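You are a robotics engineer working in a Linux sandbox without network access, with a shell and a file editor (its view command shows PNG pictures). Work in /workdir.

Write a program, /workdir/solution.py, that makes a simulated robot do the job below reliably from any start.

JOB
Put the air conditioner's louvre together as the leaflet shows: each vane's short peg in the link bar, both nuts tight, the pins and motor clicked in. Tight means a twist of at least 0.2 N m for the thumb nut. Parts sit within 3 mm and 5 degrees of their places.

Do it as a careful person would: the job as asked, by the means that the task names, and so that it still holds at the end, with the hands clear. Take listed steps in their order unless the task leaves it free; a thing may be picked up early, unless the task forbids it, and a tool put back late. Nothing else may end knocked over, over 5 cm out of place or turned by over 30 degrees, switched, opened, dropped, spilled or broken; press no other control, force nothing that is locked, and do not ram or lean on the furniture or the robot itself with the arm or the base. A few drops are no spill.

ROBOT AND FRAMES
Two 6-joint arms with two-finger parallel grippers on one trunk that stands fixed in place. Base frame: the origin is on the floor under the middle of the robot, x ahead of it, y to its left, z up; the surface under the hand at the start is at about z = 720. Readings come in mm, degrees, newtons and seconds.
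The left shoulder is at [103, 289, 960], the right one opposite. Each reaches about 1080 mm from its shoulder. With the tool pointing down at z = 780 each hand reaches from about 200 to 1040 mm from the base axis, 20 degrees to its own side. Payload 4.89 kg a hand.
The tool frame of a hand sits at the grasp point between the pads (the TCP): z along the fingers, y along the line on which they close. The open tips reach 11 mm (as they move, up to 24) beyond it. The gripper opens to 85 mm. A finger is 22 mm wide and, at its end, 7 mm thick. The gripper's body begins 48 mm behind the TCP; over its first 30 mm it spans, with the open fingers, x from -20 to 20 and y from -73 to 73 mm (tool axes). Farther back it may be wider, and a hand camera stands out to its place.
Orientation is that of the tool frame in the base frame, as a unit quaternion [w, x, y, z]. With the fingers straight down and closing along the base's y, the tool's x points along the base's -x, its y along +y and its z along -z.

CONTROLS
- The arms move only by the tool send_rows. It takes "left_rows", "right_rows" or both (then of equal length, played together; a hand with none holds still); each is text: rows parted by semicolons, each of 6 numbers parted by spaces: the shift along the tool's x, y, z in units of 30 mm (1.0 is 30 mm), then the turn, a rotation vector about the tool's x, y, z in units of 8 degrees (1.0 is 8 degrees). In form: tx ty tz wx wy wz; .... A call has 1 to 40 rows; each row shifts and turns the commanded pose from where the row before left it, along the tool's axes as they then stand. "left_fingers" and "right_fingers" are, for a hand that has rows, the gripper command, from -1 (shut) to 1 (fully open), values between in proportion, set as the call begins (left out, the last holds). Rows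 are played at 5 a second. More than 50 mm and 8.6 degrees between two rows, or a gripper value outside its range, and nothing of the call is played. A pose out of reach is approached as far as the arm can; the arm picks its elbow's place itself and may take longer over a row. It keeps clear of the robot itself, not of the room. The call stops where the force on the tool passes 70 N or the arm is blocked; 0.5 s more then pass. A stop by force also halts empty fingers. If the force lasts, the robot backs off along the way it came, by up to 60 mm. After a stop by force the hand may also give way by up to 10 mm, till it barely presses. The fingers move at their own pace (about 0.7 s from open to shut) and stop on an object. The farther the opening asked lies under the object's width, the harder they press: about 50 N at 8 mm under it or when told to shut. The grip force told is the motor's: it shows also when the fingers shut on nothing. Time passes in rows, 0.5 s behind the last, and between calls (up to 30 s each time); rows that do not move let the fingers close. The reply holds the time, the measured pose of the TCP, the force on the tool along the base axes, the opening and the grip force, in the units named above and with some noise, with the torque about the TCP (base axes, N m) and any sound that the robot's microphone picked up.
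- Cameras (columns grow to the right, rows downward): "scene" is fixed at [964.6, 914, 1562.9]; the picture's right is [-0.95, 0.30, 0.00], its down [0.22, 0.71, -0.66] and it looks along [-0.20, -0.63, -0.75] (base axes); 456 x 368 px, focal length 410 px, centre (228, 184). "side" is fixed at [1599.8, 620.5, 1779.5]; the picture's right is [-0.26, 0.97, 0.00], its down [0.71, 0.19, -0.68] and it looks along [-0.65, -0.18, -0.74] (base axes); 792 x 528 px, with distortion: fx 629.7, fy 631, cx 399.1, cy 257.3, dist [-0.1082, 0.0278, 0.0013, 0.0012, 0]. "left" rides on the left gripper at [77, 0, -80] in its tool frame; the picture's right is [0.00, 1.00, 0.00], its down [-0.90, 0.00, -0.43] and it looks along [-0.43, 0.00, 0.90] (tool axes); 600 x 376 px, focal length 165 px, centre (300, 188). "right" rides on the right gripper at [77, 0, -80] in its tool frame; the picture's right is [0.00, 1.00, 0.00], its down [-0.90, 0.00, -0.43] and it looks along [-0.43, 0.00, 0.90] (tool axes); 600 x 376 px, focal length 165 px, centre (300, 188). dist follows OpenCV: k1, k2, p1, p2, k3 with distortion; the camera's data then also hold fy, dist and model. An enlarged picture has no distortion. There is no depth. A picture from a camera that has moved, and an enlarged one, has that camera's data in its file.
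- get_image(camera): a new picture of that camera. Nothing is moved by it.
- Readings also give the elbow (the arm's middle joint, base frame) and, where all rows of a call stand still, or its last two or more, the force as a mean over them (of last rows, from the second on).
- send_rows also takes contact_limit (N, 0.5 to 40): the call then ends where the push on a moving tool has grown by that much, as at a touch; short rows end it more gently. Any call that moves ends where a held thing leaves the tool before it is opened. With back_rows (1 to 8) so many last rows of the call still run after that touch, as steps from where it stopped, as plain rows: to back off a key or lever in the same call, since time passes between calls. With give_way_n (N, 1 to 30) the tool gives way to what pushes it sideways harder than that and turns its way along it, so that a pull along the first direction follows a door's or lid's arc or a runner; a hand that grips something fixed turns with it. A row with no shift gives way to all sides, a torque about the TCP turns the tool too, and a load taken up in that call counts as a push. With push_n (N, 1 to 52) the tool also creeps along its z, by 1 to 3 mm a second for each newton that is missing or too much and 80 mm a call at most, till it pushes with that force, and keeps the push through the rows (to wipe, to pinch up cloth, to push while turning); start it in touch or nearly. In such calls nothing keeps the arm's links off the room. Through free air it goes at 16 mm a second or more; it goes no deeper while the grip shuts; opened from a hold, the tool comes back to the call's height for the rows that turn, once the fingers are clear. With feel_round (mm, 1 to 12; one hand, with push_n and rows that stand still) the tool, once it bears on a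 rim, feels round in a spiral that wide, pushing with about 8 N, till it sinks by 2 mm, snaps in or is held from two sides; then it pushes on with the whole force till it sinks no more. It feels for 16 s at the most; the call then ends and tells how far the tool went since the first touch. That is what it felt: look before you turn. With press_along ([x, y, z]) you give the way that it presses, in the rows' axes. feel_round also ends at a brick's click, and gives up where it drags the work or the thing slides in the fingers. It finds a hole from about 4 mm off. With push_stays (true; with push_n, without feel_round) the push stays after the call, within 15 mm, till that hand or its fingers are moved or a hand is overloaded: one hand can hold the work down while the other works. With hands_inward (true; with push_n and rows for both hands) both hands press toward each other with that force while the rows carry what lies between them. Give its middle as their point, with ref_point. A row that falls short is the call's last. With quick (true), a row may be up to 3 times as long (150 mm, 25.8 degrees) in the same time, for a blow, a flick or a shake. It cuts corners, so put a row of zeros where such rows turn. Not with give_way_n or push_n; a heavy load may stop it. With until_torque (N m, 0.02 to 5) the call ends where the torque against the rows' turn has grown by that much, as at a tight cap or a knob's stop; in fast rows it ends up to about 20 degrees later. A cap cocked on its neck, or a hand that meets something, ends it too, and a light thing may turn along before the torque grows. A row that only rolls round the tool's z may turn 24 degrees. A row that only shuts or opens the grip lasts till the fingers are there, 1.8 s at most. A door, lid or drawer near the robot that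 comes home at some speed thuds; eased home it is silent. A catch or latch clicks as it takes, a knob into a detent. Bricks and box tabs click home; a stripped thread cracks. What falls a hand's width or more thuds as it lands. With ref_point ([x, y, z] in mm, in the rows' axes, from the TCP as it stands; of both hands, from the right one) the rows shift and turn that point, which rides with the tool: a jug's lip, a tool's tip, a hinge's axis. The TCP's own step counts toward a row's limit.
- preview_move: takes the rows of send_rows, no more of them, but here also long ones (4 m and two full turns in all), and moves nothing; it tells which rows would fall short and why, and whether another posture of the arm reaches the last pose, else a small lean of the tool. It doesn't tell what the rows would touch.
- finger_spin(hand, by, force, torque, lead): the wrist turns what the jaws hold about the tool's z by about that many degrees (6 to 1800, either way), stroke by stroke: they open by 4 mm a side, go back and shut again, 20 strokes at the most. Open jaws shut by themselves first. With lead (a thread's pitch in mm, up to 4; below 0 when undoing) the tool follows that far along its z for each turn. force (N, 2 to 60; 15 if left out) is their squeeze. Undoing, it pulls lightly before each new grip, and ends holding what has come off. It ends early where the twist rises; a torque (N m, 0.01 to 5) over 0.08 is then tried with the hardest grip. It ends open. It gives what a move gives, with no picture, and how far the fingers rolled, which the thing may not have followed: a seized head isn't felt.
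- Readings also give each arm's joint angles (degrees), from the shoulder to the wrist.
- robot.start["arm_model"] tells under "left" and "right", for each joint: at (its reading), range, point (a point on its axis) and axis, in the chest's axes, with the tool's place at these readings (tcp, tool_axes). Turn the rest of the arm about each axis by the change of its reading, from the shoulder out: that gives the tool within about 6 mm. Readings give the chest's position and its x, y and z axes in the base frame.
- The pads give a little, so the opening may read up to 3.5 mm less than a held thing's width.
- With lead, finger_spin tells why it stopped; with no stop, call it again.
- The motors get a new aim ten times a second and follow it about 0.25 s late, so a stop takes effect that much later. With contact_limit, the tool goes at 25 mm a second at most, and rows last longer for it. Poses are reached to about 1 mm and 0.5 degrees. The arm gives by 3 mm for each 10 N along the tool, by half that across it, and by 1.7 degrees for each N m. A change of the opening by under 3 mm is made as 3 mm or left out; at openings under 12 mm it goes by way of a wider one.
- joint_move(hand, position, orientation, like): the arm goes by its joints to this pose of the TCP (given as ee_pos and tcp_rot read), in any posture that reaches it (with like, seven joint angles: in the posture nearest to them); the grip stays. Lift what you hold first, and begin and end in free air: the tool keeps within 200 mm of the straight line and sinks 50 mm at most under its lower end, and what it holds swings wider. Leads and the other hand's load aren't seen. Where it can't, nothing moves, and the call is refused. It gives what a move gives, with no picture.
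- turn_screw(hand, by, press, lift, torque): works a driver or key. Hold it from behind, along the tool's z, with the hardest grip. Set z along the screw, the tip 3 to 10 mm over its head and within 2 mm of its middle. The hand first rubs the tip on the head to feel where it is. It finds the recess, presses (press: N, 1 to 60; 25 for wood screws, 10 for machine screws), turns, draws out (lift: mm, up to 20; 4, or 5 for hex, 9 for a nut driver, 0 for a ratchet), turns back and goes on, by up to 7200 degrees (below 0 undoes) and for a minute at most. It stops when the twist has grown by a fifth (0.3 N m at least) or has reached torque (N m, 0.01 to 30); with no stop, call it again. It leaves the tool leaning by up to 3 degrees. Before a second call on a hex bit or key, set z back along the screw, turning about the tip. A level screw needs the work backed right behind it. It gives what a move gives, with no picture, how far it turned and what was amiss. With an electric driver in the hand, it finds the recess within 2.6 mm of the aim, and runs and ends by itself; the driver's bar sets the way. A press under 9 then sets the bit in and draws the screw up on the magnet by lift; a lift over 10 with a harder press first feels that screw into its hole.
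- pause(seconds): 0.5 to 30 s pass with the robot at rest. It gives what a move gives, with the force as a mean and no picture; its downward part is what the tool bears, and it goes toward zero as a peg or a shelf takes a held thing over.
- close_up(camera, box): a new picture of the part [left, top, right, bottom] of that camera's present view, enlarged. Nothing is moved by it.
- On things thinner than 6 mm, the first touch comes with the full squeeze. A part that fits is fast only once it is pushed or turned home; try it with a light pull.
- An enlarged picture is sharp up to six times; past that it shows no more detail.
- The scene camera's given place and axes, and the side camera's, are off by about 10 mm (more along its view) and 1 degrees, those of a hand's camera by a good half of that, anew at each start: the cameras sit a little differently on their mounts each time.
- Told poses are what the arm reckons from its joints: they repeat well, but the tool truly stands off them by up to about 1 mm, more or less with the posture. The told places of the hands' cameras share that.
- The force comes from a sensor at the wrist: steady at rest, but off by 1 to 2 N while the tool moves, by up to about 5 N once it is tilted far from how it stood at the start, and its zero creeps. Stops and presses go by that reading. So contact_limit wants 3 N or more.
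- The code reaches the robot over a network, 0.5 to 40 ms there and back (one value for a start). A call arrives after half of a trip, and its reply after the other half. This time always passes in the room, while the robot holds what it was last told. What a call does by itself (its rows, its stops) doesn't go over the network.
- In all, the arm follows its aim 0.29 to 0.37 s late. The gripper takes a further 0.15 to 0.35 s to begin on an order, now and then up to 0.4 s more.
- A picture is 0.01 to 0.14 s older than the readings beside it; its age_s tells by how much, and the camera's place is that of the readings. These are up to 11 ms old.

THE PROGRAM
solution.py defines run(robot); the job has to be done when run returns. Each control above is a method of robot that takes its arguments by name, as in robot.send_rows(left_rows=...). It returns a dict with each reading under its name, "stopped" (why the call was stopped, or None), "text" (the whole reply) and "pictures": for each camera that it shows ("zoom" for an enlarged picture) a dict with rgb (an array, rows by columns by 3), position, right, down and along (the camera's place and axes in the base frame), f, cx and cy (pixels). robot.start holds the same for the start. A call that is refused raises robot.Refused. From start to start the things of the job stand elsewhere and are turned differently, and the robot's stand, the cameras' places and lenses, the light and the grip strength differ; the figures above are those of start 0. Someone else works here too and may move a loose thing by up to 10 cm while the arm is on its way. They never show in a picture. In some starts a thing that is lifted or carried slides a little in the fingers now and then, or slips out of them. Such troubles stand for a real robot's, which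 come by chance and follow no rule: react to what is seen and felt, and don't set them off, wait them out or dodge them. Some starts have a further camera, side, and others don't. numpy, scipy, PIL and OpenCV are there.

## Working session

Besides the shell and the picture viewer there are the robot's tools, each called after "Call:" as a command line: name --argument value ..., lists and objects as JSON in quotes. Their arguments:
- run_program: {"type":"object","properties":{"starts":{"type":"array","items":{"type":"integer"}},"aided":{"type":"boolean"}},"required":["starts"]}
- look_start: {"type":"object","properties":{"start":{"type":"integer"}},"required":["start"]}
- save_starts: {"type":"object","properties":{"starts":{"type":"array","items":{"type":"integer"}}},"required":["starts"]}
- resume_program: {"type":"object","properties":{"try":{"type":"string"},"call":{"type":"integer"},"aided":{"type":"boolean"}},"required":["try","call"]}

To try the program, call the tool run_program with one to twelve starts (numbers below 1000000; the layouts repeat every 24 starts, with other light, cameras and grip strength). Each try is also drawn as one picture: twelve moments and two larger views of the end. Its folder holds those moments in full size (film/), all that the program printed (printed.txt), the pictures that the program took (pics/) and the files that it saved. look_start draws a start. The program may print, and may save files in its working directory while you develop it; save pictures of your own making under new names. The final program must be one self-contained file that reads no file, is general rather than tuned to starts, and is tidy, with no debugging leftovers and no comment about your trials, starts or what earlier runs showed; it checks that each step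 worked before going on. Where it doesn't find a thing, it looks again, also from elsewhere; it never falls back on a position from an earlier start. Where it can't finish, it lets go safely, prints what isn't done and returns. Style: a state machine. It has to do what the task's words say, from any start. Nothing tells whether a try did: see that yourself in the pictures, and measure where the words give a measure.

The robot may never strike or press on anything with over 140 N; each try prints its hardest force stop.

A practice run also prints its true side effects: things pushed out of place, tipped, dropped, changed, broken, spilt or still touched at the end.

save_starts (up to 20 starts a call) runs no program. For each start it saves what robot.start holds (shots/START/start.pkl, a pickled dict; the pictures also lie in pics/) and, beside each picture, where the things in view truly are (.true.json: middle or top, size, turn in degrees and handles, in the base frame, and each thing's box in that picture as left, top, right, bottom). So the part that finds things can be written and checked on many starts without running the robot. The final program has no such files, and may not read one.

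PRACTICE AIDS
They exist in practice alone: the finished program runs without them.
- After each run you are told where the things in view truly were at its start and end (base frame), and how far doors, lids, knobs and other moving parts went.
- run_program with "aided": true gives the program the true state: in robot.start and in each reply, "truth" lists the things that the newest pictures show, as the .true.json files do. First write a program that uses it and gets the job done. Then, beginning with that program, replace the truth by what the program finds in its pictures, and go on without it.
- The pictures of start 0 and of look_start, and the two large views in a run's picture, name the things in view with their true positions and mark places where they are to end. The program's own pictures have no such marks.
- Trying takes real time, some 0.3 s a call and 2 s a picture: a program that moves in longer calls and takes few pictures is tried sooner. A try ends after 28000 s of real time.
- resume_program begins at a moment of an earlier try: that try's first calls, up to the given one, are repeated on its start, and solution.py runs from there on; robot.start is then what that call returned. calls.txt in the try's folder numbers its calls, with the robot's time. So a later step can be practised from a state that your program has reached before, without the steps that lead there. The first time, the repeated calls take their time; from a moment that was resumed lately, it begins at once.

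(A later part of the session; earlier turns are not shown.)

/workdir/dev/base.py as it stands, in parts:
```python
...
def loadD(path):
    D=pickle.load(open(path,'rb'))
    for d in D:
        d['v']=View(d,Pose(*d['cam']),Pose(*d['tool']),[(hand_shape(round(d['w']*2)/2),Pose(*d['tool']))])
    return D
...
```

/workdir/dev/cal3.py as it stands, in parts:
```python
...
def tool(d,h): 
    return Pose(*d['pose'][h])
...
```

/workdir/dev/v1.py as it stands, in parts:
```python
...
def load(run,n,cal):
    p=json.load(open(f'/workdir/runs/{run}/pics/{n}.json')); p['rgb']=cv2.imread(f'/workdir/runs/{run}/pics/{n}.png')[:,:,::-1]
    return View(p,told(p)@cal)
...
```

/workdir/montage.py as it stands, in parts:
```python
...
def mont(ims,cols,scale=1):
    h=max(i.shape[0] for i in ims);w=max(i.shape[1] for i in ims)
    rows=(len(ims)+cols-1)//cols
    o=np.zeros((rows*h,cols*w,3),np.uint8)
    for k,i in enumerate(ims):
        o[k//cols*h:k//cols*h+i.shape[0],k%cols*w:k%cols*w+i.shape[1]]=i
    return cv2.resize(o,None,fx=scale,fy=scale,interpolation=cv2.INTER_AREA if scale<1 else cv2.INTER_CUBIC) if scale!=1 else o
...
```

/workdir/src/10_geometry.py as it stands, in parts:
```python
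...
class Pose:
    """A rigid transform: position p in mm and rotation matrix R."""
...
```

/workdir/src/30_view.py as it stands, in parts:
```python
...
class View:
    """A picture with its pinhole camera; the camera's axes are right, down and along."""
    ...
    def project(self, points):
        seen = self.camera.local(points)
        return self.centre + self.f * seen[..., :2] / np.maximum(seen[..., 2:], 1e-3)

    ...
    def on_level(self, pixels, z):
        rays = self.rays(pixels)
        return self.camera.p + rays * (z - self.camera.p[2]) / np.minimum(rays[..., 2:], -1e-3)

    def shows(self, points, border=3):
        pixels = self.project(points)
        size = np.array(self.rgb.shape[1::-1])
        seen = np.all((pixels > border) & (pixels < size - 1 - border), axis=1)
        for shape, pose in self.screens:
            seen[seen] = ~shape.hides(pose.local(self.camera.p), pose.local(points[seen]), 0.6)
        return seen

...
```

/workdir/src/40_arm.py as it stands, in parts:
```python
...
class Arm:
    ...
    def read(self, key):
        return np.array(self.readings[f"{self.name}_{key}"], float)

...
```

```bash
cd /workdir; cat > src/35_search.py <<'E'


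# ---------------------------------------------------------------- finding things on the table

def plan_view(views, middle, size, level, pixel):
    """The views drawn as one picture from straight above, true to scale at that level; pixel is in mm."""
    height, (columns, rows) = 1e4, (np.array(size) / pixel).astype(int)
    camera = Pose([*middle[:2], level + height], np.diag([1.0, -1.0, -1.0]))
    plan = dict(rgb=np.zeros((rows, columns, 3), np.float32), f=height / pixel, cx=columns / 2, cy=rows / 2)
    places = View(plan, camera).on_level(np.mgrid[:rows, :columns][::-1].transpose(1, 2, 0), level)
    nearest, source = np.full((rows, columns), np.inf), np.zeros((rows, columns), np.uint8)
    for number, view in enumerate(views, 1):
        coarse = places[::4, ::4]
        shown = view.shows(coarse.reshape(-1, 3)).reshape(coarse.shape[:2]).astype(np.uint8)
        shown = cv2.resize(cv2.erode(shown, np.ones((3, 3))), (columns, rows), interpolation=cv2.INTER_NEAREST)
        distance = np.where(shown, np.linalg.norm(places - view.camera.p, axis=2), np.inf)
        shrink = pixel * view.f / (view.camera.p[2] - level)
        rgb = cv2.GaussianBlur(view.rgb, (0, 0), max(0.35 * shrink, 0.1))
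        better = distance < nearest
        plan["rgb"][better] = cv2.remap(rgb, view.project(places).astype(np.float32), None, cv2.INTER_CUBIC)[better]
        nearest[better], source[better] = distance[better], number
    plan = View(plan, camera)
    plan.valid = plan.valid * (source > 0) * (cv2.morphologyEx(source, cv2.MORPH_GRADIENT, np.ones((7, 7))) == 0)
    plan.valid = plan.valid.astype(np.float32)
    return plan
E
cat >> dev/base.py <<'E'
def loadS(run):
    M=pickle.load(open('/workdir/dev/mounts.pkl','rb')); D=loadD(run+'/data.pkl')
    for d in D:
        if (run,d['hand']) in M: d['v'].camera=d['v'].tool@Pose(*M[run,d['hand']])
    return D
def bgr(v,g=.7): return (255*(np.clip(v.rgb[:,:,::-1],0,255)/255.)**g).astype(np.uint8)
E
python3 - <<'E'
exec(open('/workdir/dev/base.py').read())
ims=[]
for run in sorted(glob.glob('/workdir/runs/010*'))[:12:2]:
    D=loadS(run); t=time.time(); p=plan_view([d['v'] for d in D if d['tag']=='s'],[720,130],[1000,1300],731,1.25); print(time.time()-t)
    ims.append(bgr(p))
cv2.imwrite('v/a.png',mont(ims,3,.8))
E
```

```text
0.8092975616455078
0.832219123840332
0.658503532409668
0.6689796447753906
0.689892053604126
0.6729714870452881
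```

View /workdir/v/a.png

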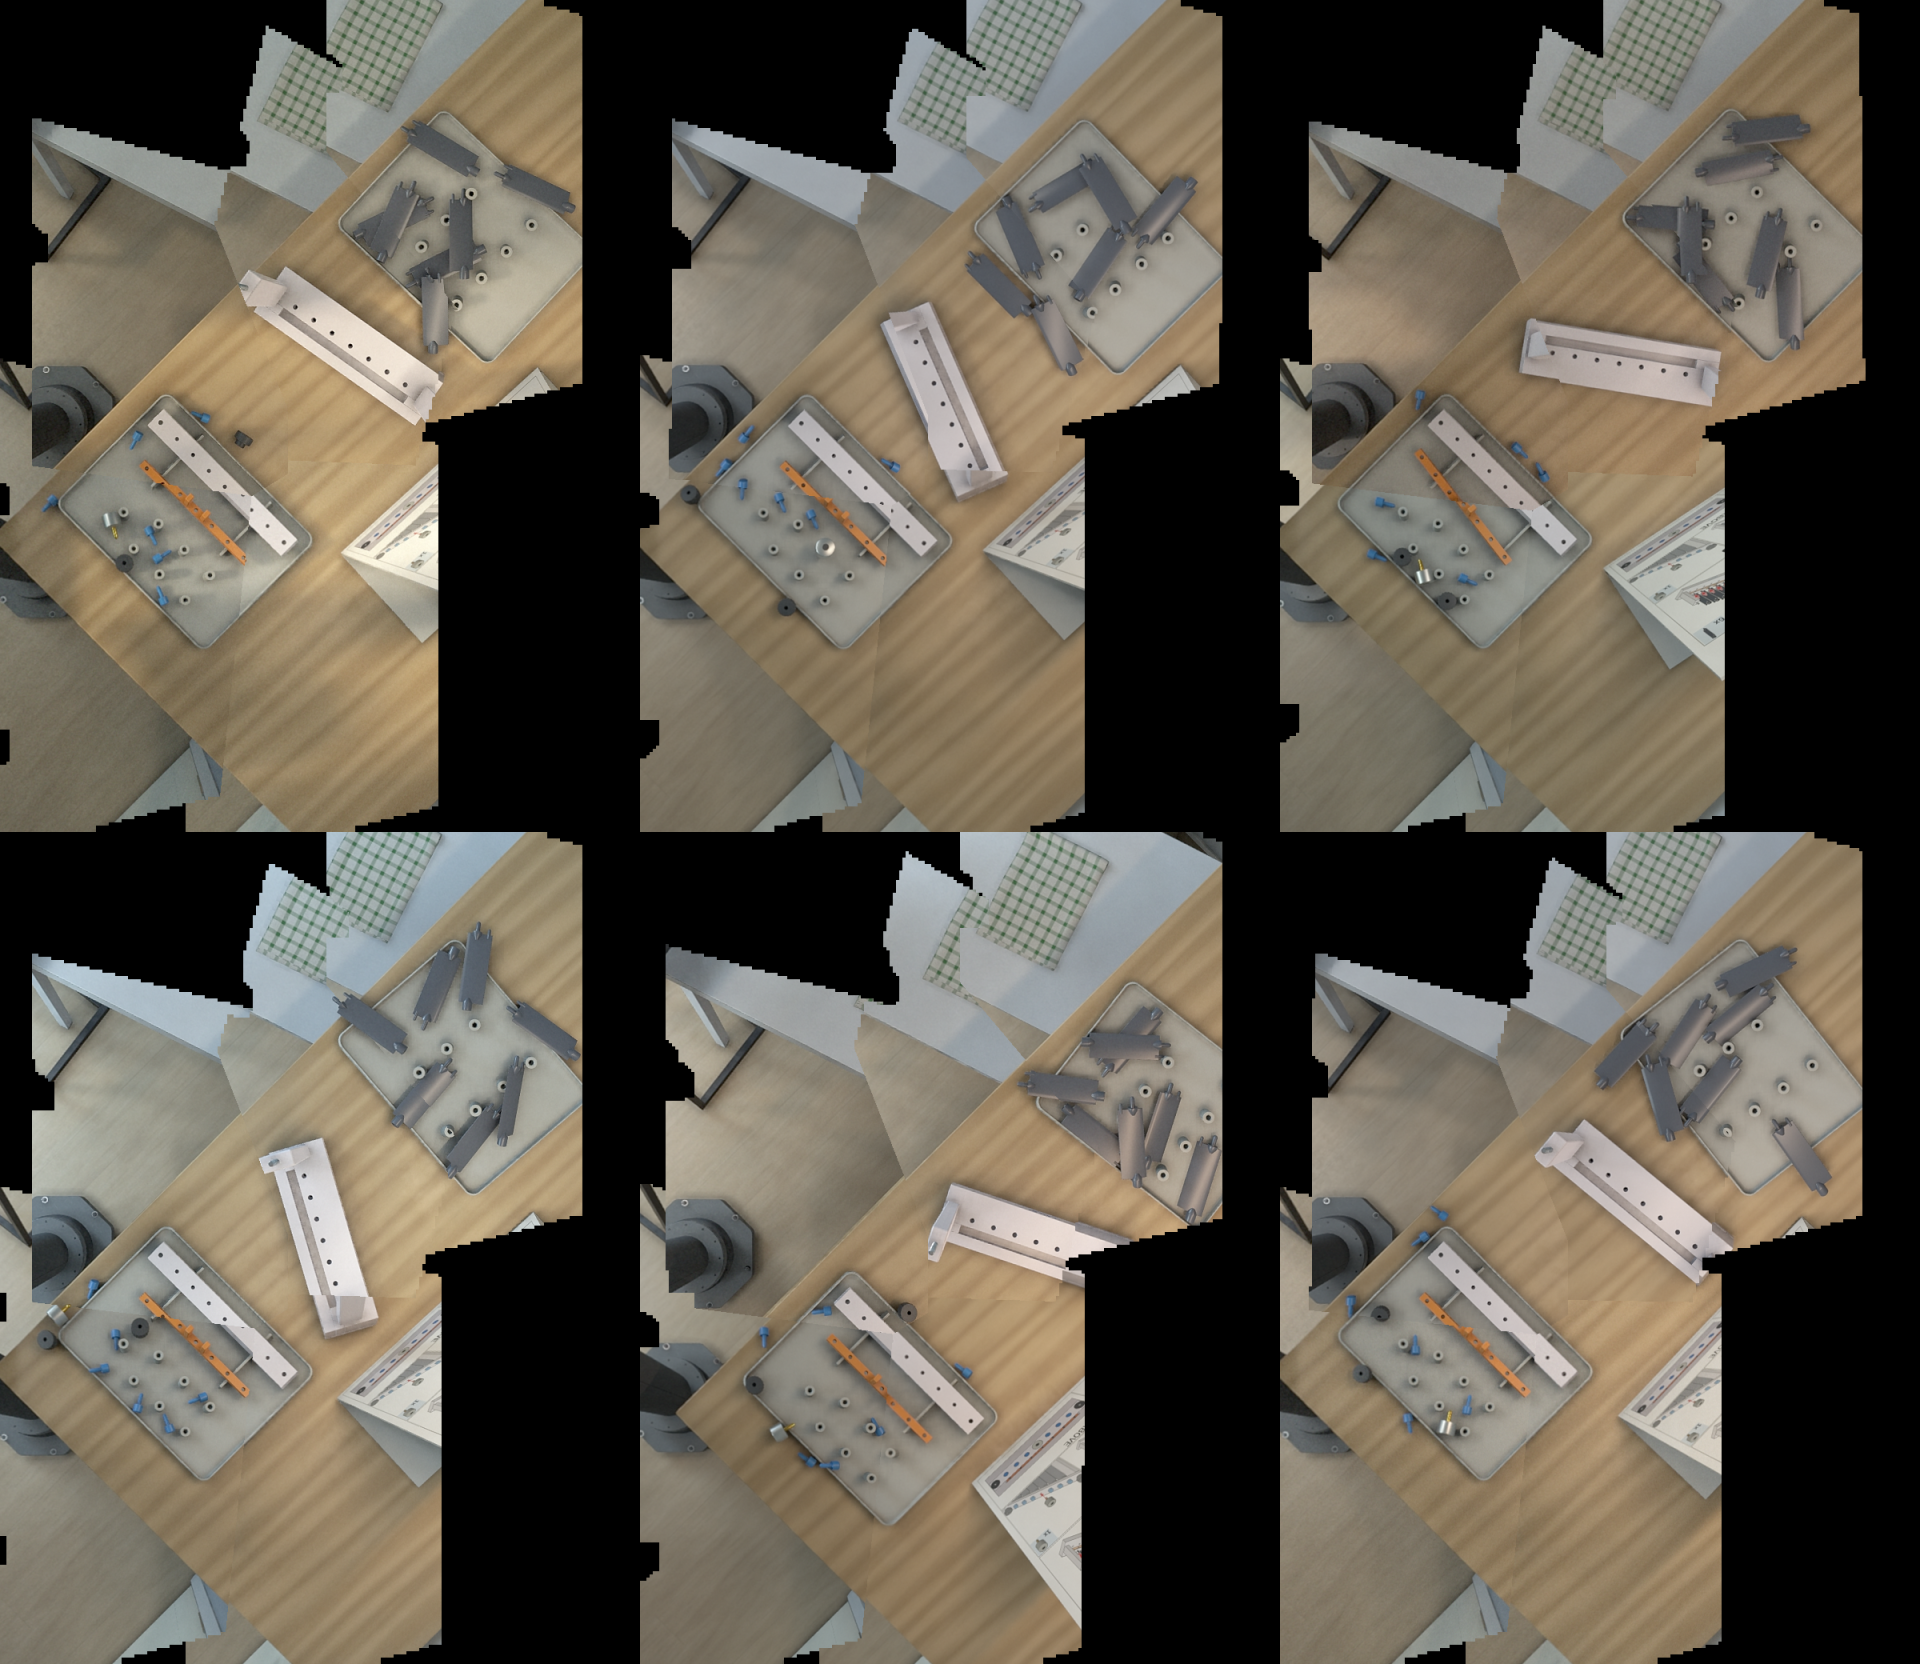

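```bash
cd /workdir && ls -la . src dev runs | head -120 && cat build.sh && wc -l src/*.py
```

```text
.:
total 84
drwxr-xr-x  9 agent agent  4096 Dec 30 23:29 .
drwxr-xr-x 22 root  root   4096 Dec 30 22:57 ..
-rwxr-xr-x  1 agent agent   120 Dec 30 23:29 build.sh
drwxr-xr-x  2 agent agent  4096 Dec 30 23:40 dev
-rw-r--r--  1 agent agent   679 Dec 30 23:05 m.py
-rw-r--r--  1 agent agent   812 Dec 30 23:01 montage.py
drwxr-xr-x  2 agent agent  4096 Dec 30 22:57 pics
drwxr-xr-x 21 agent agent  4096 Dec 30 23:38 runs
drwxr-xr-x 26 agent agent  4096 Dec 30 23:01 shots
-rw-r--r--  1 agent agent 33689 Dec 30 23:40 solution.py
drwxr-xr-x  2 agent agent  4096 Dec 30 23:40 src
drwxr-xr-x  3 agent agent  4096 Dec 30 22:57 start0
drwxr-xr-x  2 agent agent  4096 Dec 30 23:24 v

dev:
total 116
drwxr-xr-x 2 agent agent 4096 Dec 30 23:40 .
drwxr-xr-x 9 agent agent 4096 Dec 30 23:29 ..
-rw-r--r-- 1 agent agent 4576 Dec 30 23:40 base.py
-rw-r--r-- 1 agent agent 1753 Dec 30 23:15 cal1.py
-rw-r--r-- 1 agent agent 2880 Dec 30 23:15 cal2.py
-rw-r--r-- 1 agent agent 1780 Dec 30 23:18 cal3.py
-rw-r--r-- 1 agent agent 3470 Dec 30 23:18 cal4.py
-rw-r--r-- 1 agent agent 2199 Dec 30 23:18 cal5.py
-rw-r--r-- 1 agent agent  875 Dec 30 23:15 cal_start0.pkl
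-rw-r--r-- 1 agent agent 2780 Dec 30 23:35 d1.py
-rw-r--r-- 1 agent agent 3036 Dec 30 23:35 d2.py
-rw-r--r-- 1 agent agent  860 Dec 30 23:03 e1.py
-rw-r--r-- 1 agent agent  703 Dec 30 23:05 e2.py
-rw-r--r-- 1 agent agent 1449 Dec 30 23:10 e3.py
-rw-r--r-- 1 agent agent 1360 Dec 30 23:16 e4.py
-rw-r--r-- 1 agent agent 1592 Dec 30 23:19 e5.py
-rw-r--r-- 1 agent agent 1940 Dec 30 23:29 e6.py
-rw-r--r-- 1 agent agent 1317 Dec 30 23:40 e7.py
-rw-r--r-- 1 agent agent 7849 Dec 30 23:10 lib0.py
-rw-r--r-- 1 agent agent 1570 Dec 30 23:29 lib1.py
-rw-r--r-- 1 agent agent 4438 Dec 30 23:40 mounts.pkl
-rw-r--r-- 1 agent agent 1390 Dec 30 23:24 r1.py
-rw-r--r-- 1 agent agent  959 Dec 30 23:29 t1.py
-rw-r--r-- 1 agent agent  718 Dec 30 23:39 t2.py
-rw-r--r-- 1 agent agent  464 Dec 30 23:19 v1.py
-rw-r--r-- 1 agent agent 2417 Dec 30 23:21 v2.py

runs:
total 84
drwxr-xr-x 21 agent agent 4096 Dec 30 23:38 .
drwxr-xr-x  9 agent agent 4096 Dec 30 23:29 ..
drwxr-xr-x  4 agent agent 4096 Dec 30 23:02 003_start0
drwxr-xr-x  4 agent agent 4096 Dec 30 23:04 004_start0
drwxr-xr-x  4 agent agent 4096 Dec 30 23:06 005_start0
drwxr-xr-x  4 agent agent 4096 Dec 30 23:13 006_start0
drwxr-xr-x  4 agent agent 4096 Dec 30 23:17 007_start0
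drwxr-xr-x  4 agent agent 4096 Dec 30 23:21 008_start0
drwxr-xr-x  4 agent agent 4096 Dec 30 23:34 009_start0
drwxr-xr-x  4 agent agent 4096 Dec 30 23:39 010_start24
drwxr-xr-x  4 agent agent 4096 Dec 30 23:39 010_start25
drwxr-xr-x  4 agent agent 4096 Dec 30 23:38 010_start26
drwxr-xr-x  4 agent agent 4096 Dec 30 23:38 010_start27
drwxr-xr-x  4 agent agent 4096 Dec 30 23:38 010_start28
drwxr-xr-x  4 agent agent 4096 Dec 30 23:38 010_start29
drwxr-xr-x  4 agent agent 4096 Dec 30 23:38 010_start30
drwxr-xr-x  4 agent agent 4096 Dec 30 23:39 010_start31
drwxr-xr-x  4 agent agent 4096 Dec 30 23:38 010_start32
drwxr-xr-x  4 agent agent 4096 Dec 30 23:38 010_start33
drwxr-xr-x  4 agent agent 4096 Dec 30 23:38 010_start34
drwxr-xr-x  4 agent agent 4096 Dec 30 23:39 010_start35

src:
total 56
drwxr-xr-x 2 agent agent  4096 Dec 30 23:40 .
drwxr-xr-x 9 agent agent  4096 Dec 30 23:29 ..
-rw-r--r-- 1 agent agent   944 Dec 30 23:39 00_header.py
-rw-r--r-- 1 agent agent  2496 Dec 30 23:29 10_geometry.py
-rw-r--r-- 1 agent agent  7443 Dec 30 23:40 20_shape.py
-rw-r--r-- 1 agent agent  8354 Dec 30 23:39 30_view.py
-rw-r--r-- 1 agent agent  1642 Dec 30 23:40 35_search.py
-rw-r--r-- 1 agent agent 10287 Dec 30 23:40 40_arm.py
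-rw-r--r-- 1 agent agent  1278 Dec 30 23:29 50_planning.py
#!/bin/bash
cd /workdir; cat src/*.py "$@" > solution.py; python3 -c "import ast;ast.parse(open('solution.py').read())"
   23 src/00_header.py
   84 src/10_geometry.py
  143 src/20_shape.py
  154 src/30_view.py
   25 src/35_search.py
  205 src/40_arm.py
   27 src/50_planning.py
  661 total
```

```bash
cd /workdir && cat src/00_header.py src/10_geometry.py src/20_shape.py
```

```text
"""Puts the air conditioner's louvre together as its leaflet shows.

Every part is found and measured by fitting its edge model to pictures of the hand cameras.
A part that lies on its side is passed from hand to hand until the fitting hand holds it upright.
Lengths are in mm, angles in degrees and forces in N unless a name says otherwise.
"""

import functools
import itertools

import cv2
import numpy as np
from scipy.spatial.transform import Rotation

TABLE = 720.0                           # height of the table top
FAINT_EDGE, CLEAR_EDGE = 0.008, 0.04    # relative change of brightness over a pixel
DIRECTIONS = 12                         # edge directions told apart in a coarse search
ROW_SHIFT, ROW_TURN = 45.0, 8.0         # the longest row that is sent
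TOUCH = 4.0                             # the push that counts as a touch


class Setback(Exception):
    """A step did not work as planned, so the robot has to look again."""


# ---------------------------------------------------------------- geometry

EX, EY, EZ = np.eye(3)


def unit(v):
    v = np.asarray(v, float)
    return v / np.maximum(np.linalg.norm(v, axis=-1, keepdims=True), 1e-12)


def turn(axis, degrees):
    return Rotation.from_rotvec(unit(axis) * np.radians(degrees)).as_matrix()


def heading(degrees):
    return np.array([np.cos(np.radians(degrees)), np.sin(np.radians(degrees)), 0.0])


def bearing(v):
    return float(np.degrees(np.arctan2(v[1], v[0])))


def angle_between(a, b):
    return float(np.degrees(np.arccos(np.clip(unit(a) @ unit(b), -1, 1))))


def axes_from(z, y):
    """The rotation whose z axis is z and whose y axis is as near to y as can be."""
    z = unit(z)
    x = np.cross(y, z)
    if np.linalg.norm(x) < 1e-6:
        x = np.cross(np.roll(z, 1) + EX, z)
    x = unit(x)
    return np.column_stack([x, np.cross(z, x), z])


class Pose:
    """A rigid transform: position p in mm and rotation matrix R."""

    def __init__(self, p=(0, 0, 0), R=None):
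        self.p = np.array(p, float)
        self.R = np.eye(3) if R is None else np.array(R, float)

    x = property(lambda self: self.R[:, 0])
    y = property(lambda self: self.R[:, 1])
    z = property(lambda self: self.R[:, 2])

    def __matmul__(self, other):
        return Pose(self(other.p), self.R @ other.R)

    def __call__(self, points):
        return np.asarray(points, float) @ self.R.T + self.p

    def local(self, points):
        return (np.asarray(points, float) - self.p) @ self.R

    def inverse(self):
        return Pose(-self.p @ self.R, self.R.T)

    def shifted(self, by):
        return Pose(self.p + by, self.R)

    def nudged(self, twist):
        """Shifted and turned along its own axes (mm, radians)."""
        return self @ Pose(twist[:3], Rotation.from_rotvec(twist[3:]).as_matrix())

    def twist_to(self, other):
        step = self.inverse() @ other
        return np.r_[step.p, Rotation.from_matrix(step.R).as_rotvec()]

    def gap_to(self, other):
        """Distance in mm and angle in degrees."""
        twist = self.twist_to(other)
        return np.linalg.norm(twist[:3]), np.degrees(np.linalg.norm(twist[3:]))

    def toward(self, other, share):
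        return self.nudged(self.twist_to(other) * share)


def pointing_down(position, camera_bearing):
    """A tool pose with the fingers straight down and the camera toward that bearing."""
    return Pose(position, axes_from(-EZ, heading(camera_bearing - 90)))


# ---------------------------------------------------------------- shapes

def spread(a, b, step):
    """Shares from 0 to 1 that sample the way from a to b about every step."""
    count = max(1, int(round(np.linalg.norm(np.subtract(b, a)) / step)))
    return (np.arange(count) + 0.5) / count


class Shape:
    """A rigid thing as edges that a camera can see and as solids that hide and obstruct.

    An edge sample has a place, a direction, the normals of its two faces and a shade:
    the direction toward its darker side where that is known, else zero."""

    def __init__(self):
        self.edges = np.zeros((0, 5, 3))
        self.rounds = np.zeros((0, 6))      # centre x, y, z, radius, slope, side
        self.boxes = np.zeros((0, 2, 3))    # middle, half size
        self.rods = np.zeros((0, 5))        # middle x, y, z, radius, half length

    def add_edges(self, *columns):
        columns = np.broadcast_arrays(*(np.asarray(c, float) for c in columns))
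        self.edges = np.concatenate([self.edges, np.stack(columns, 1)])

    def line(self, a, b, face, other_face, step, shade=(0, 0, 0)):
        a, b = np.array(a, float), np.array(b, float)
        places = a + np.outer(spread(a, b, step), b - a)
        self.add_edges(places, unit(b - a), face, other_face, shade)

    def ring(self, centre, radius, up, count=24, hole=False):
        """The rim of a flat face that looks along up * z, or of a hole in that face."""
        angles = (np.arange(count) + 0.5) * 2 * np.pi / count
        out = np.column_stack([np.cos(angles), np.sin(angles), 0 * angles])
        self.add_edges(np.add(centre, radius * out), np.cross(EZ, out), up * EZ,
                       up * EZ if hole else out, -out * hole)

    def solid(self, low, high):
        low, high = np.array(low, float), np.array(high, float)
        self.boxes = np.concatenate([self.boxes, [[(low + high) / 2, (high - low) / 2]]])

    def block(self, low, high, step, bottom=True):
        self.solid(low, high)
        ends = np.array([low, high], float)
        for along in range(3):
            i, j = (along + 1) % 3, (along + 2) % 3
            for side_i, side_j in itertools.product((0, 1), repeat=2):
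                a, b = ends.copy()
                a[i] = b[i] = ends[side_i, i]
                a[j] = b[j] = ends[side_j, j]
                if bottom or b[2] > ends[0, 2]:
                    self.line(a, b, np.eye(3)[i] * (2 * side_i - 1), np.eye(3)[j] * (2 * side_j - 1), step)

    def lathe(self, profile, step, at=(0, 0), solid=True):
        """A turned surface round the z axis through at; the profile is pairs of z and radius."""
        for (z0, r0), (z1, r1) in zip(profile, profile[1:]):
            for share, side in itertools.product(spread([z0, r0], [z1, r1], step), (-1, 1)):
                row = [*at, z0 + share * (z1 - z0), r0 + share * (r1 - r0), (r1 - r0) / (z1 - z0), side]
                self.rounds = np.vstack([self.rounds, row])
            if solid:
                self.rods = np.vstack([self.rods, [*at, (z0 + z1) / 2, min(r0, r1), abs(z1 - z0) / 2]])

    def outline(self, eye):
        """Places, directions and shades of all samples, and which of them face the eye."""
        places, directions, face, other_face, shades = self.edges.transpose(1, 0, 2)
        sight = unit(eye - places)
        facing = np.maximum((sight * face).sum(1), (sight * other_face).sum(1)) > 0.08
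        centres, (radii, slopes, sides) = self.rounds[:, :3], self.rounds[:, 3:].T
        to_eye = eye - centres
        cosine = (radii + slopes * to_eye[:, 2]) / np.maximum(np.hypot(to_eye[:, 0], to_eye[:, 1]), 1e-6)
        angles = np.arctan2(to_eye[:, 1], to_eye[:, 0]) + sides * np.arccos(np.clip(cosine, -1, 1))
        out = np.column_stack([np.cos(angles), np.sin(angles), 0 * angles])
        return (np.vstack([places, centres + radii[:, None] * out]),
                np.vstack([directions, unit(EZ + slopes[:, None] * out)]),
                np.vstack([shades, 0 * out]),
                np.r_[facing, np.abs(cosine) < 0.95])

    def hides(self, eye, points, swell):
        """Which points lie behind the solids, when these are grown by swell mm."""
        rays = points - eye
        housing = 35 / np.linalg.norm(rays, axis=1, keepdims=True)      # the camera's own housing hides nothing
        rays = np.where(np.abs(rays) < 1e-9, 1e-9, rays)[:, None]
        middle, half = self.boxes[:, 0] - eye, np.maximum(self.boxes[:, 1] + swell, 0)
        a, b = (middle - half) / rays, (middle + half) / rays
        enter, leave = np.minimum(a, b).max(2), np.maximum(a, b).min(2)
        hidden = (np.maximum(enter, housing) < np.minimum(leave, 1)).any(1)
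        middle, radii, half = self.rods[:, :3] - eye, self.rods[:, 3] + swell, self.rods[:, 4] + swell
        a, b = (middle[:, 2] - half) / rays[..., 2], (middle[:, 2] + half) / rays[..., 2]
        flat = (rays[..., :2] ** 2).sum(2)
        nearest = (rays[..., :2] * middle[:, :2]).sum(2) / flat
        chord = np.sqrt(np.maximum(nearest ** 2 - ((middle[:, :2] ** 2).sum(1) - radii ** 2) / flat, 0))
        enter = np.maximum(np.minimum(a, b), nearest - chord)
        leave = np.minimum(np.maximum(a, b), nearest + chord)
        return hidden | (np.maximum(enter, housing) < np.minimum(leave, 1)).any(1)

    def distance(self, points):
        """Signed distance from each point to the nearest solid."""
        points = points[:, None]
        in_box = np.abs(points - self.boxes[:, 0]) - self.boxes[:, 1]
        to_rod = points - self.rods[:, :3]
        in_rod = np.stack([np.hypot(to_rod[..., 0], to_rod[..., 1]), np.abs(to_rod[..., 2])], 2) - self.rods[:, 3:]
        each = [np.linalg.norm(np.maximum(d, 0), axis=2) + np.minimum(d.max(2), 0) for d in (in_box, in_rod)]
        return np.hstack(each).min(1)

    def balls(self):
        """Balls that fill the solids: rows of centre and radius."""
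        rods = [(rod[:3], rod[[3, 3, 4]]) for rod in self.rods]
        balls = []
        for middle, half in [*self.boxes, *rods]:
            radius = half.min()
            counts = np.ceil((half - radius) / max(0.8 * radius, 2.5) - 0.05).astype(int)
            steps = [np.linspace(-h, h, n + 1) if n else [0] for h, n in zip(half - radius, counts)]
            balls += [[*(middle + offset), radius] for offset in itertools.product(*steps)]
        return np.array(balls)

    def bounds(self):
        """Centre and radius of a ball round the whole shape."""
        centres, radii = self.balls[:, :3], self.balls[:, 3]
        centre = (centres.min(0) + centres.max(0)) / 2
        return centre, (np.linalg.norm(centres - centre, axis=1) + 1.8 * radii).max()


def placed(balls, pose):
    return np.column_stack([pose(balls[:, :3]), balls[:, 3]])


def gap_between(balls, others):
    distances = np.linalg.norm(balls[:, None, :3] - others[:, :3], axis=2)
    return (distances - balls[:, 3:] - others[:, 3]).min()


def gap_to_shapes(balls, shapes, enough=50.0):
    """The least gap between the balls and the pairs of shape and pose, counted up to enough."""
    gap = enough
    for shape, pose in shapes:
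        centre, radius = shape.bounds
        near = balls[np.linalg.norm(balls[:, :3] - pose(centre), axis=1) - balls[:, 3] - radius < gap]
        if len(near):
            gap = min(gap, (shape.distance(pose.local(near[:, :3])) - near[:, 3]).min())
    return gap
```

```bash
cd /workdir && cat src/30_view.py src/35_search.py
```

```text
# ---------------------------------------------------------------- pictures and edge fitting

class View:
    """A picture with its pinhole camera; the camera's axes are right, down and along."""

    def __init__(self, picture, camera, tool=None, screens=()):
        self.rgb = np.asarray(picture["rgb"], np.float32)
        self.camera, self.tool = camera, tool
        self.f = picture["f"]
        self.centre = np.array([picture["cx"], picture["cy"]]) - 0.5
        self.screens = list(screens)        # (shape, pose) of what may stand in the way
        self.smooth = cv2.GaussianBlur(self.rgb, (0, 0), 0.7)
        self.valid = np.pad(np.ones(np.subtract(self.rgb.shape[:2], 8), np.float32), 4)

    def project(self, points):
        seen = self.camera.local(points)
        return self.centre + self.f * seen[..., :2] / np.maximum(seen[..., 2:], 1e-3)

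    def rays(self, pixels):
        flat = (np.asarray(pixels, float) - self.centre) / self.f
        return np.concatenate([flat, np.ones_like(flat[..., :1])], -1) @ self.camera.R.T

    def on_level(self, pixels, z):
        rays = self.rays(pixels)
        return self.camera.p + rays * (z - self.camera.p[2]) / np.minimum(rays[..., 2:], -1e-3)

    def shows(self, points, border=3):
        pixels = self.project(points)
        size = np.array(self.rgb.shape[1::-1])
        seen = np.all((pixels > border) & (pixels < size - 1 - border), axis=1)
        for shape, pose in self.screens:
            seen[seen] = ~shape.hides(pose.local(self.camera.p), pose.local(points[seen]), 0.6)
        return seen

    def outline(self, shape, pose):
        """The visible edge samples: places, the directions across them, and their shades (-1, 0, 1)."""
        eye = pose.local(self.camera.p)
        places, directions, shades, seen = shape.outline(eye)
        across = np.cross(directions, unit(places - eye))
        seen &= np.linalg.norm(across, axis=1) > 0.15
        seen[seen] = ~shape.hides(eye, places[seen], -0.25)
        seen[seen] = self.shows(pose(places[seen]))
        across = unit(across[seen])
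        return pose(places[seen]), across @ pose.R.T, np.sign((across * shades[seen]).sum(1))

    def contrast_across(self, places, across, shades, reach):
        """Edge strength on a line across each sample, a pixel a step, and the mm that a step stands for."""
        pixels = self.project(places)
        normals = unit((across @ self.camera.R)[:, :2])
        per_pixel = 1 / ((self.project(places + across * 0.01) - pixels) * normals).sum(1) * 0.01
        half = int(np.clip(np.ceil(reach / np.median(per_pixel)), 2, 60))
        line = pixels[:, None] + np.arange(-half - 2, half + 3)[:, None] * normals[:, None]
        along = normals[:, None, ::-1] * [1, -1]
        colours = sum(cv2.remap(self.smooth, (line + side * along).astype(np.float32), None, cv2.INTER_LINEAR,
                                borderMode=cv2.BORDER_REPLICATE) for side in (-1.2, 0, 1.2)) / 3
        slopes = (colours[:, 2:] - colours[:, :-2]) / 2
        strength = np.sqrt((slopes ** 2).mean(2)) / (colours.mean((1, 2))[:, None] + 25)
        strength[shades[:, None] * slopes.sum(2) > 0] = 0
        return strength, per_pixel

    def match(self, shape, pose, reach):
        """For each visible sample the edge that it most likely belongs to, within reach mm.

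        Rows hold the place, the direction across, the offset along it in mm, the mm a pixel
        and how clear the edge is (0 to 1)."""
        places, across, shades = self.outline(shape, pose)
        if len(places) == 0:
            return np.zeros((0, 9))
        strength, per_pixel = self.contrast_across(places, across, shades, reach)
        before, peak, after = strength[:, :-2], strength[:, 1:-1], strength[:, 2:]
        half = peak.shape[1] // 2
        steps = np.arange(-half, half + 1)
        appeal = np.sqrt(peak) * ((peak >= before) & (peak > after)) * np.exp(-(steps / half) ** 2)
        rows, best = np.arange(len(places)), appeal.argmax(1)
        before, peak, after = before[rows, best], peak[rows, best], after[rows, best]
        fraction = np.clip((after - before) / np.maximum(4 * peak - 2 * (before + after), 1e-9), -0.5, 0.5)
        clear = np.clip((peak - FAINT_EDGE) / (CLEAR_EDGE - FAINT_EDGE), 0, 1) * (appeal[rows, best] > 0)
        return np.column_stack([places, across, (steps[best] + fraction) * per_pixel, per_pixel, clear])

    @functools.lru_cache(4)
    def edge_maps(self, tolerance):
        """For each of the directions, how clear an edge across it is within tolerance pixels (0 to 1)."""
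        du, dv = (cv2.Sobel(self.smooth, cv2.CV_32F, *order, scale=1 / 8) for order in ((1, 0), (0, 1)))
        light = (cv2.blur(self.smooth.mean(2), (7, 7)) + 25) ** 2
        uu, uv, vv = ((a * b).mean(2) / light for a, b in ((du, du), (du, dv), (dv, dv)))
        disc = cv2.getStructuringElement(cv2.MORPH_ELLIPSE, (2 * tolerance + 1,) * 2)
        maps = []
        for angle in np.arange(DIRECTIONS) * 2 * np.pi / DIRECTIONS:
            excess = (uu - vv) * np.float32(np.cos(angle)) + 2 * uv * np.float32(np.sin(angle)) - 0.6 * (uu + vv)
            clear = np.clip((np.sqrt(np.maximum(excess / 0.4, 0)) - FAINT_EDGE) / CLEAR_EDGE, 0, 1) * self.valid
            maps.append(cv2.blur(cv2.dilate(clear, disc), (tolerance + 1 | 1,) * 2))
        return np.array(maps)

    def sample(self, maps, layers, places, shifts):
        """The mean of the maps at the places, for each shift of them."""
        seen = (self.camera.local(places) + (shifts @ self.camera.R)[:, None]).astype(np.float32)
        u, v = (np.clip(self.centre[i] + 0.5 + self.f * seen[..., i] / seen[..., 2], 0, maps.shape[2 - i] - 1)
                .astype(np.int32) for i in (0, 1))
        return maps[layers, v, u].mean(1)

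    def agreement(self, shape, pose, shifts, tolerance):
        """How well the shape's edges lie on the picture's (0 to 1), for each shift of the pose."""
        places, across, _ = self.outline(shape, pose)
        if len(places) < 12:
            return np.zeros(len(shifts))
        some = np.linspace(0, len(places) - 1, min(len(places), 90)).astype(int)
        normals = across[some] @ self.camera.R
        layers = np.round(np.arctan2(normals[:, 1], normals[:, 0]) / np.pi * DIRECTIONS).astype(int) % DIRECTIONS
        return self.sample(self.edge_maps(tolerance), layers, places[some], shifts)


def grid(*steps):
    return np.array(list(itertools.product(*steps)), float)


def twist_slopes(matches, pose):
    """How far each matched sample moves across its edge for a twist of the pose."""
    places, across = pose.local(matches[:, :3]), matches[:, 3:6] @ pose.R
    return np.hstack([across, np.cross(places, across)])


def robust_step(slopes, matches, reach, pull, stiffness):
    """Least squares that disregards stray matches and is drawn toward pull; gives step and information."""
    offsets, per_pixel, clear = matches[:, 6:].T
    step = np.zeros(slopes.shape[1])
    for tolerance in (1.0, 0.6, 0.4, 0.3):
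        scale = np.maximum(reach * tolerance, per_pixel * 0.8)
        weights = clear / (1 + ((offsets - slopes @ step) / scale) ** 2) ** 2 / (per_pixel ** 2 + 0.04)
        information = slopes.T @ (slopes * weights[:, None]) + stiffness
        step = np.linalg.solve(information, slopes.T @ (weights * offsets) + stiffness @ pull)
    return step, information


def support(matches, tolerance=0.35):
    """The share of the samples that have an edge right where they are."""
    if len(matches) < 12:
        return 0.0
    offsets, per_pixel, clear = matches[:, 6:].T
    return float(np.mean(np.sqrt(clear) * (np.abs(offsets) < tolerance + 0.8 * per_pixel)))


def fit(shape, start, views, reaches, slack):
    """The pose near start at which the shape's edges lie on those of the views, and its support.

    The slack tells how far start may be off: mm along and degrees about the shape's own axes."""
    stiffness = np.diag(1 / np.r_[slack[:3], np.radians(slack[3:])] ** 2)
    pose = start
    for reach in reaches:
        matches = np.vstack([view.match(shape, pose, reach) for view in views])
        step, _ = robust_step(twist_slopes(matches, pose), matches, reach, pose.twist_to(start), stiffness)
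        pose = pose.nudged(step)
    return pose, support(np.vstack([view.match(shape, pose, 0.5) for view in views]))


# ---------------------------------------------------------------- finding things on the table

def plan_view(views, middle, size, level, pixel):
    """The views drawn as one picture from straight above, true to scale at that level; pixel is in mm."""
    height, (columns, rows) = 1e4, (np.array(size) / pixel).astype(int)
    camera = Pose([*middle[:2], level + height], np.diag([1.0, -1.0, -1.0]))
    plan = dict(rgb=np.zeros((rows, columns, 3), np.float32), f=height / pixel, cx=columns / 2, cy=rows / 2)
    places = View(plan, camera).on_level(np.mgrid[:rows, :columns][::-1].transpose(1, 2, 0), level)
    nearest, source = np.full((rows, columns), np.inf), np.zeros((rows, columns), np.uint8)
    for number, view in enumerate(views, 1):
        coarse = places[::4, ::4]
        shown = view.shows(coarse.reshape(-1, 3)).reshape(coarse.shape[:2]).astype(np.uint8)
        shown = cv2.resize(cv2.erode(shown, np.ones((3, 3))), (columns, rows), interpolation=cv2.INTER_NEAREST)
        distance = np.where(shown, np.linalg.norm(places - view.camera.p, axis=2), np.inf)
        shrink = pixel * view.f / (view.camera.p[2] - level)
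        rgb = cv2.GaussianBlur(view.rgb, (0, 0), max(0.35 * shrink, 0.1))
        better = distance < nearest
        plan["rgb"][better] = cv2.remap(rgb, view.project(places).astype(np.float32), None, cv2.INTER_CUBIC)[better]
        nearest[better], source[better] = distance[better], number
    plan = View(plan, camera)
    plan.valid = plan.valid * (source > 0) * (cv2.morphologyEx(source, cv2.MORPH_GRADIENT, np.ones((7, 7))) == 0)
    plan.valid = plan.valid.astype(np.float32)
    return plan
```

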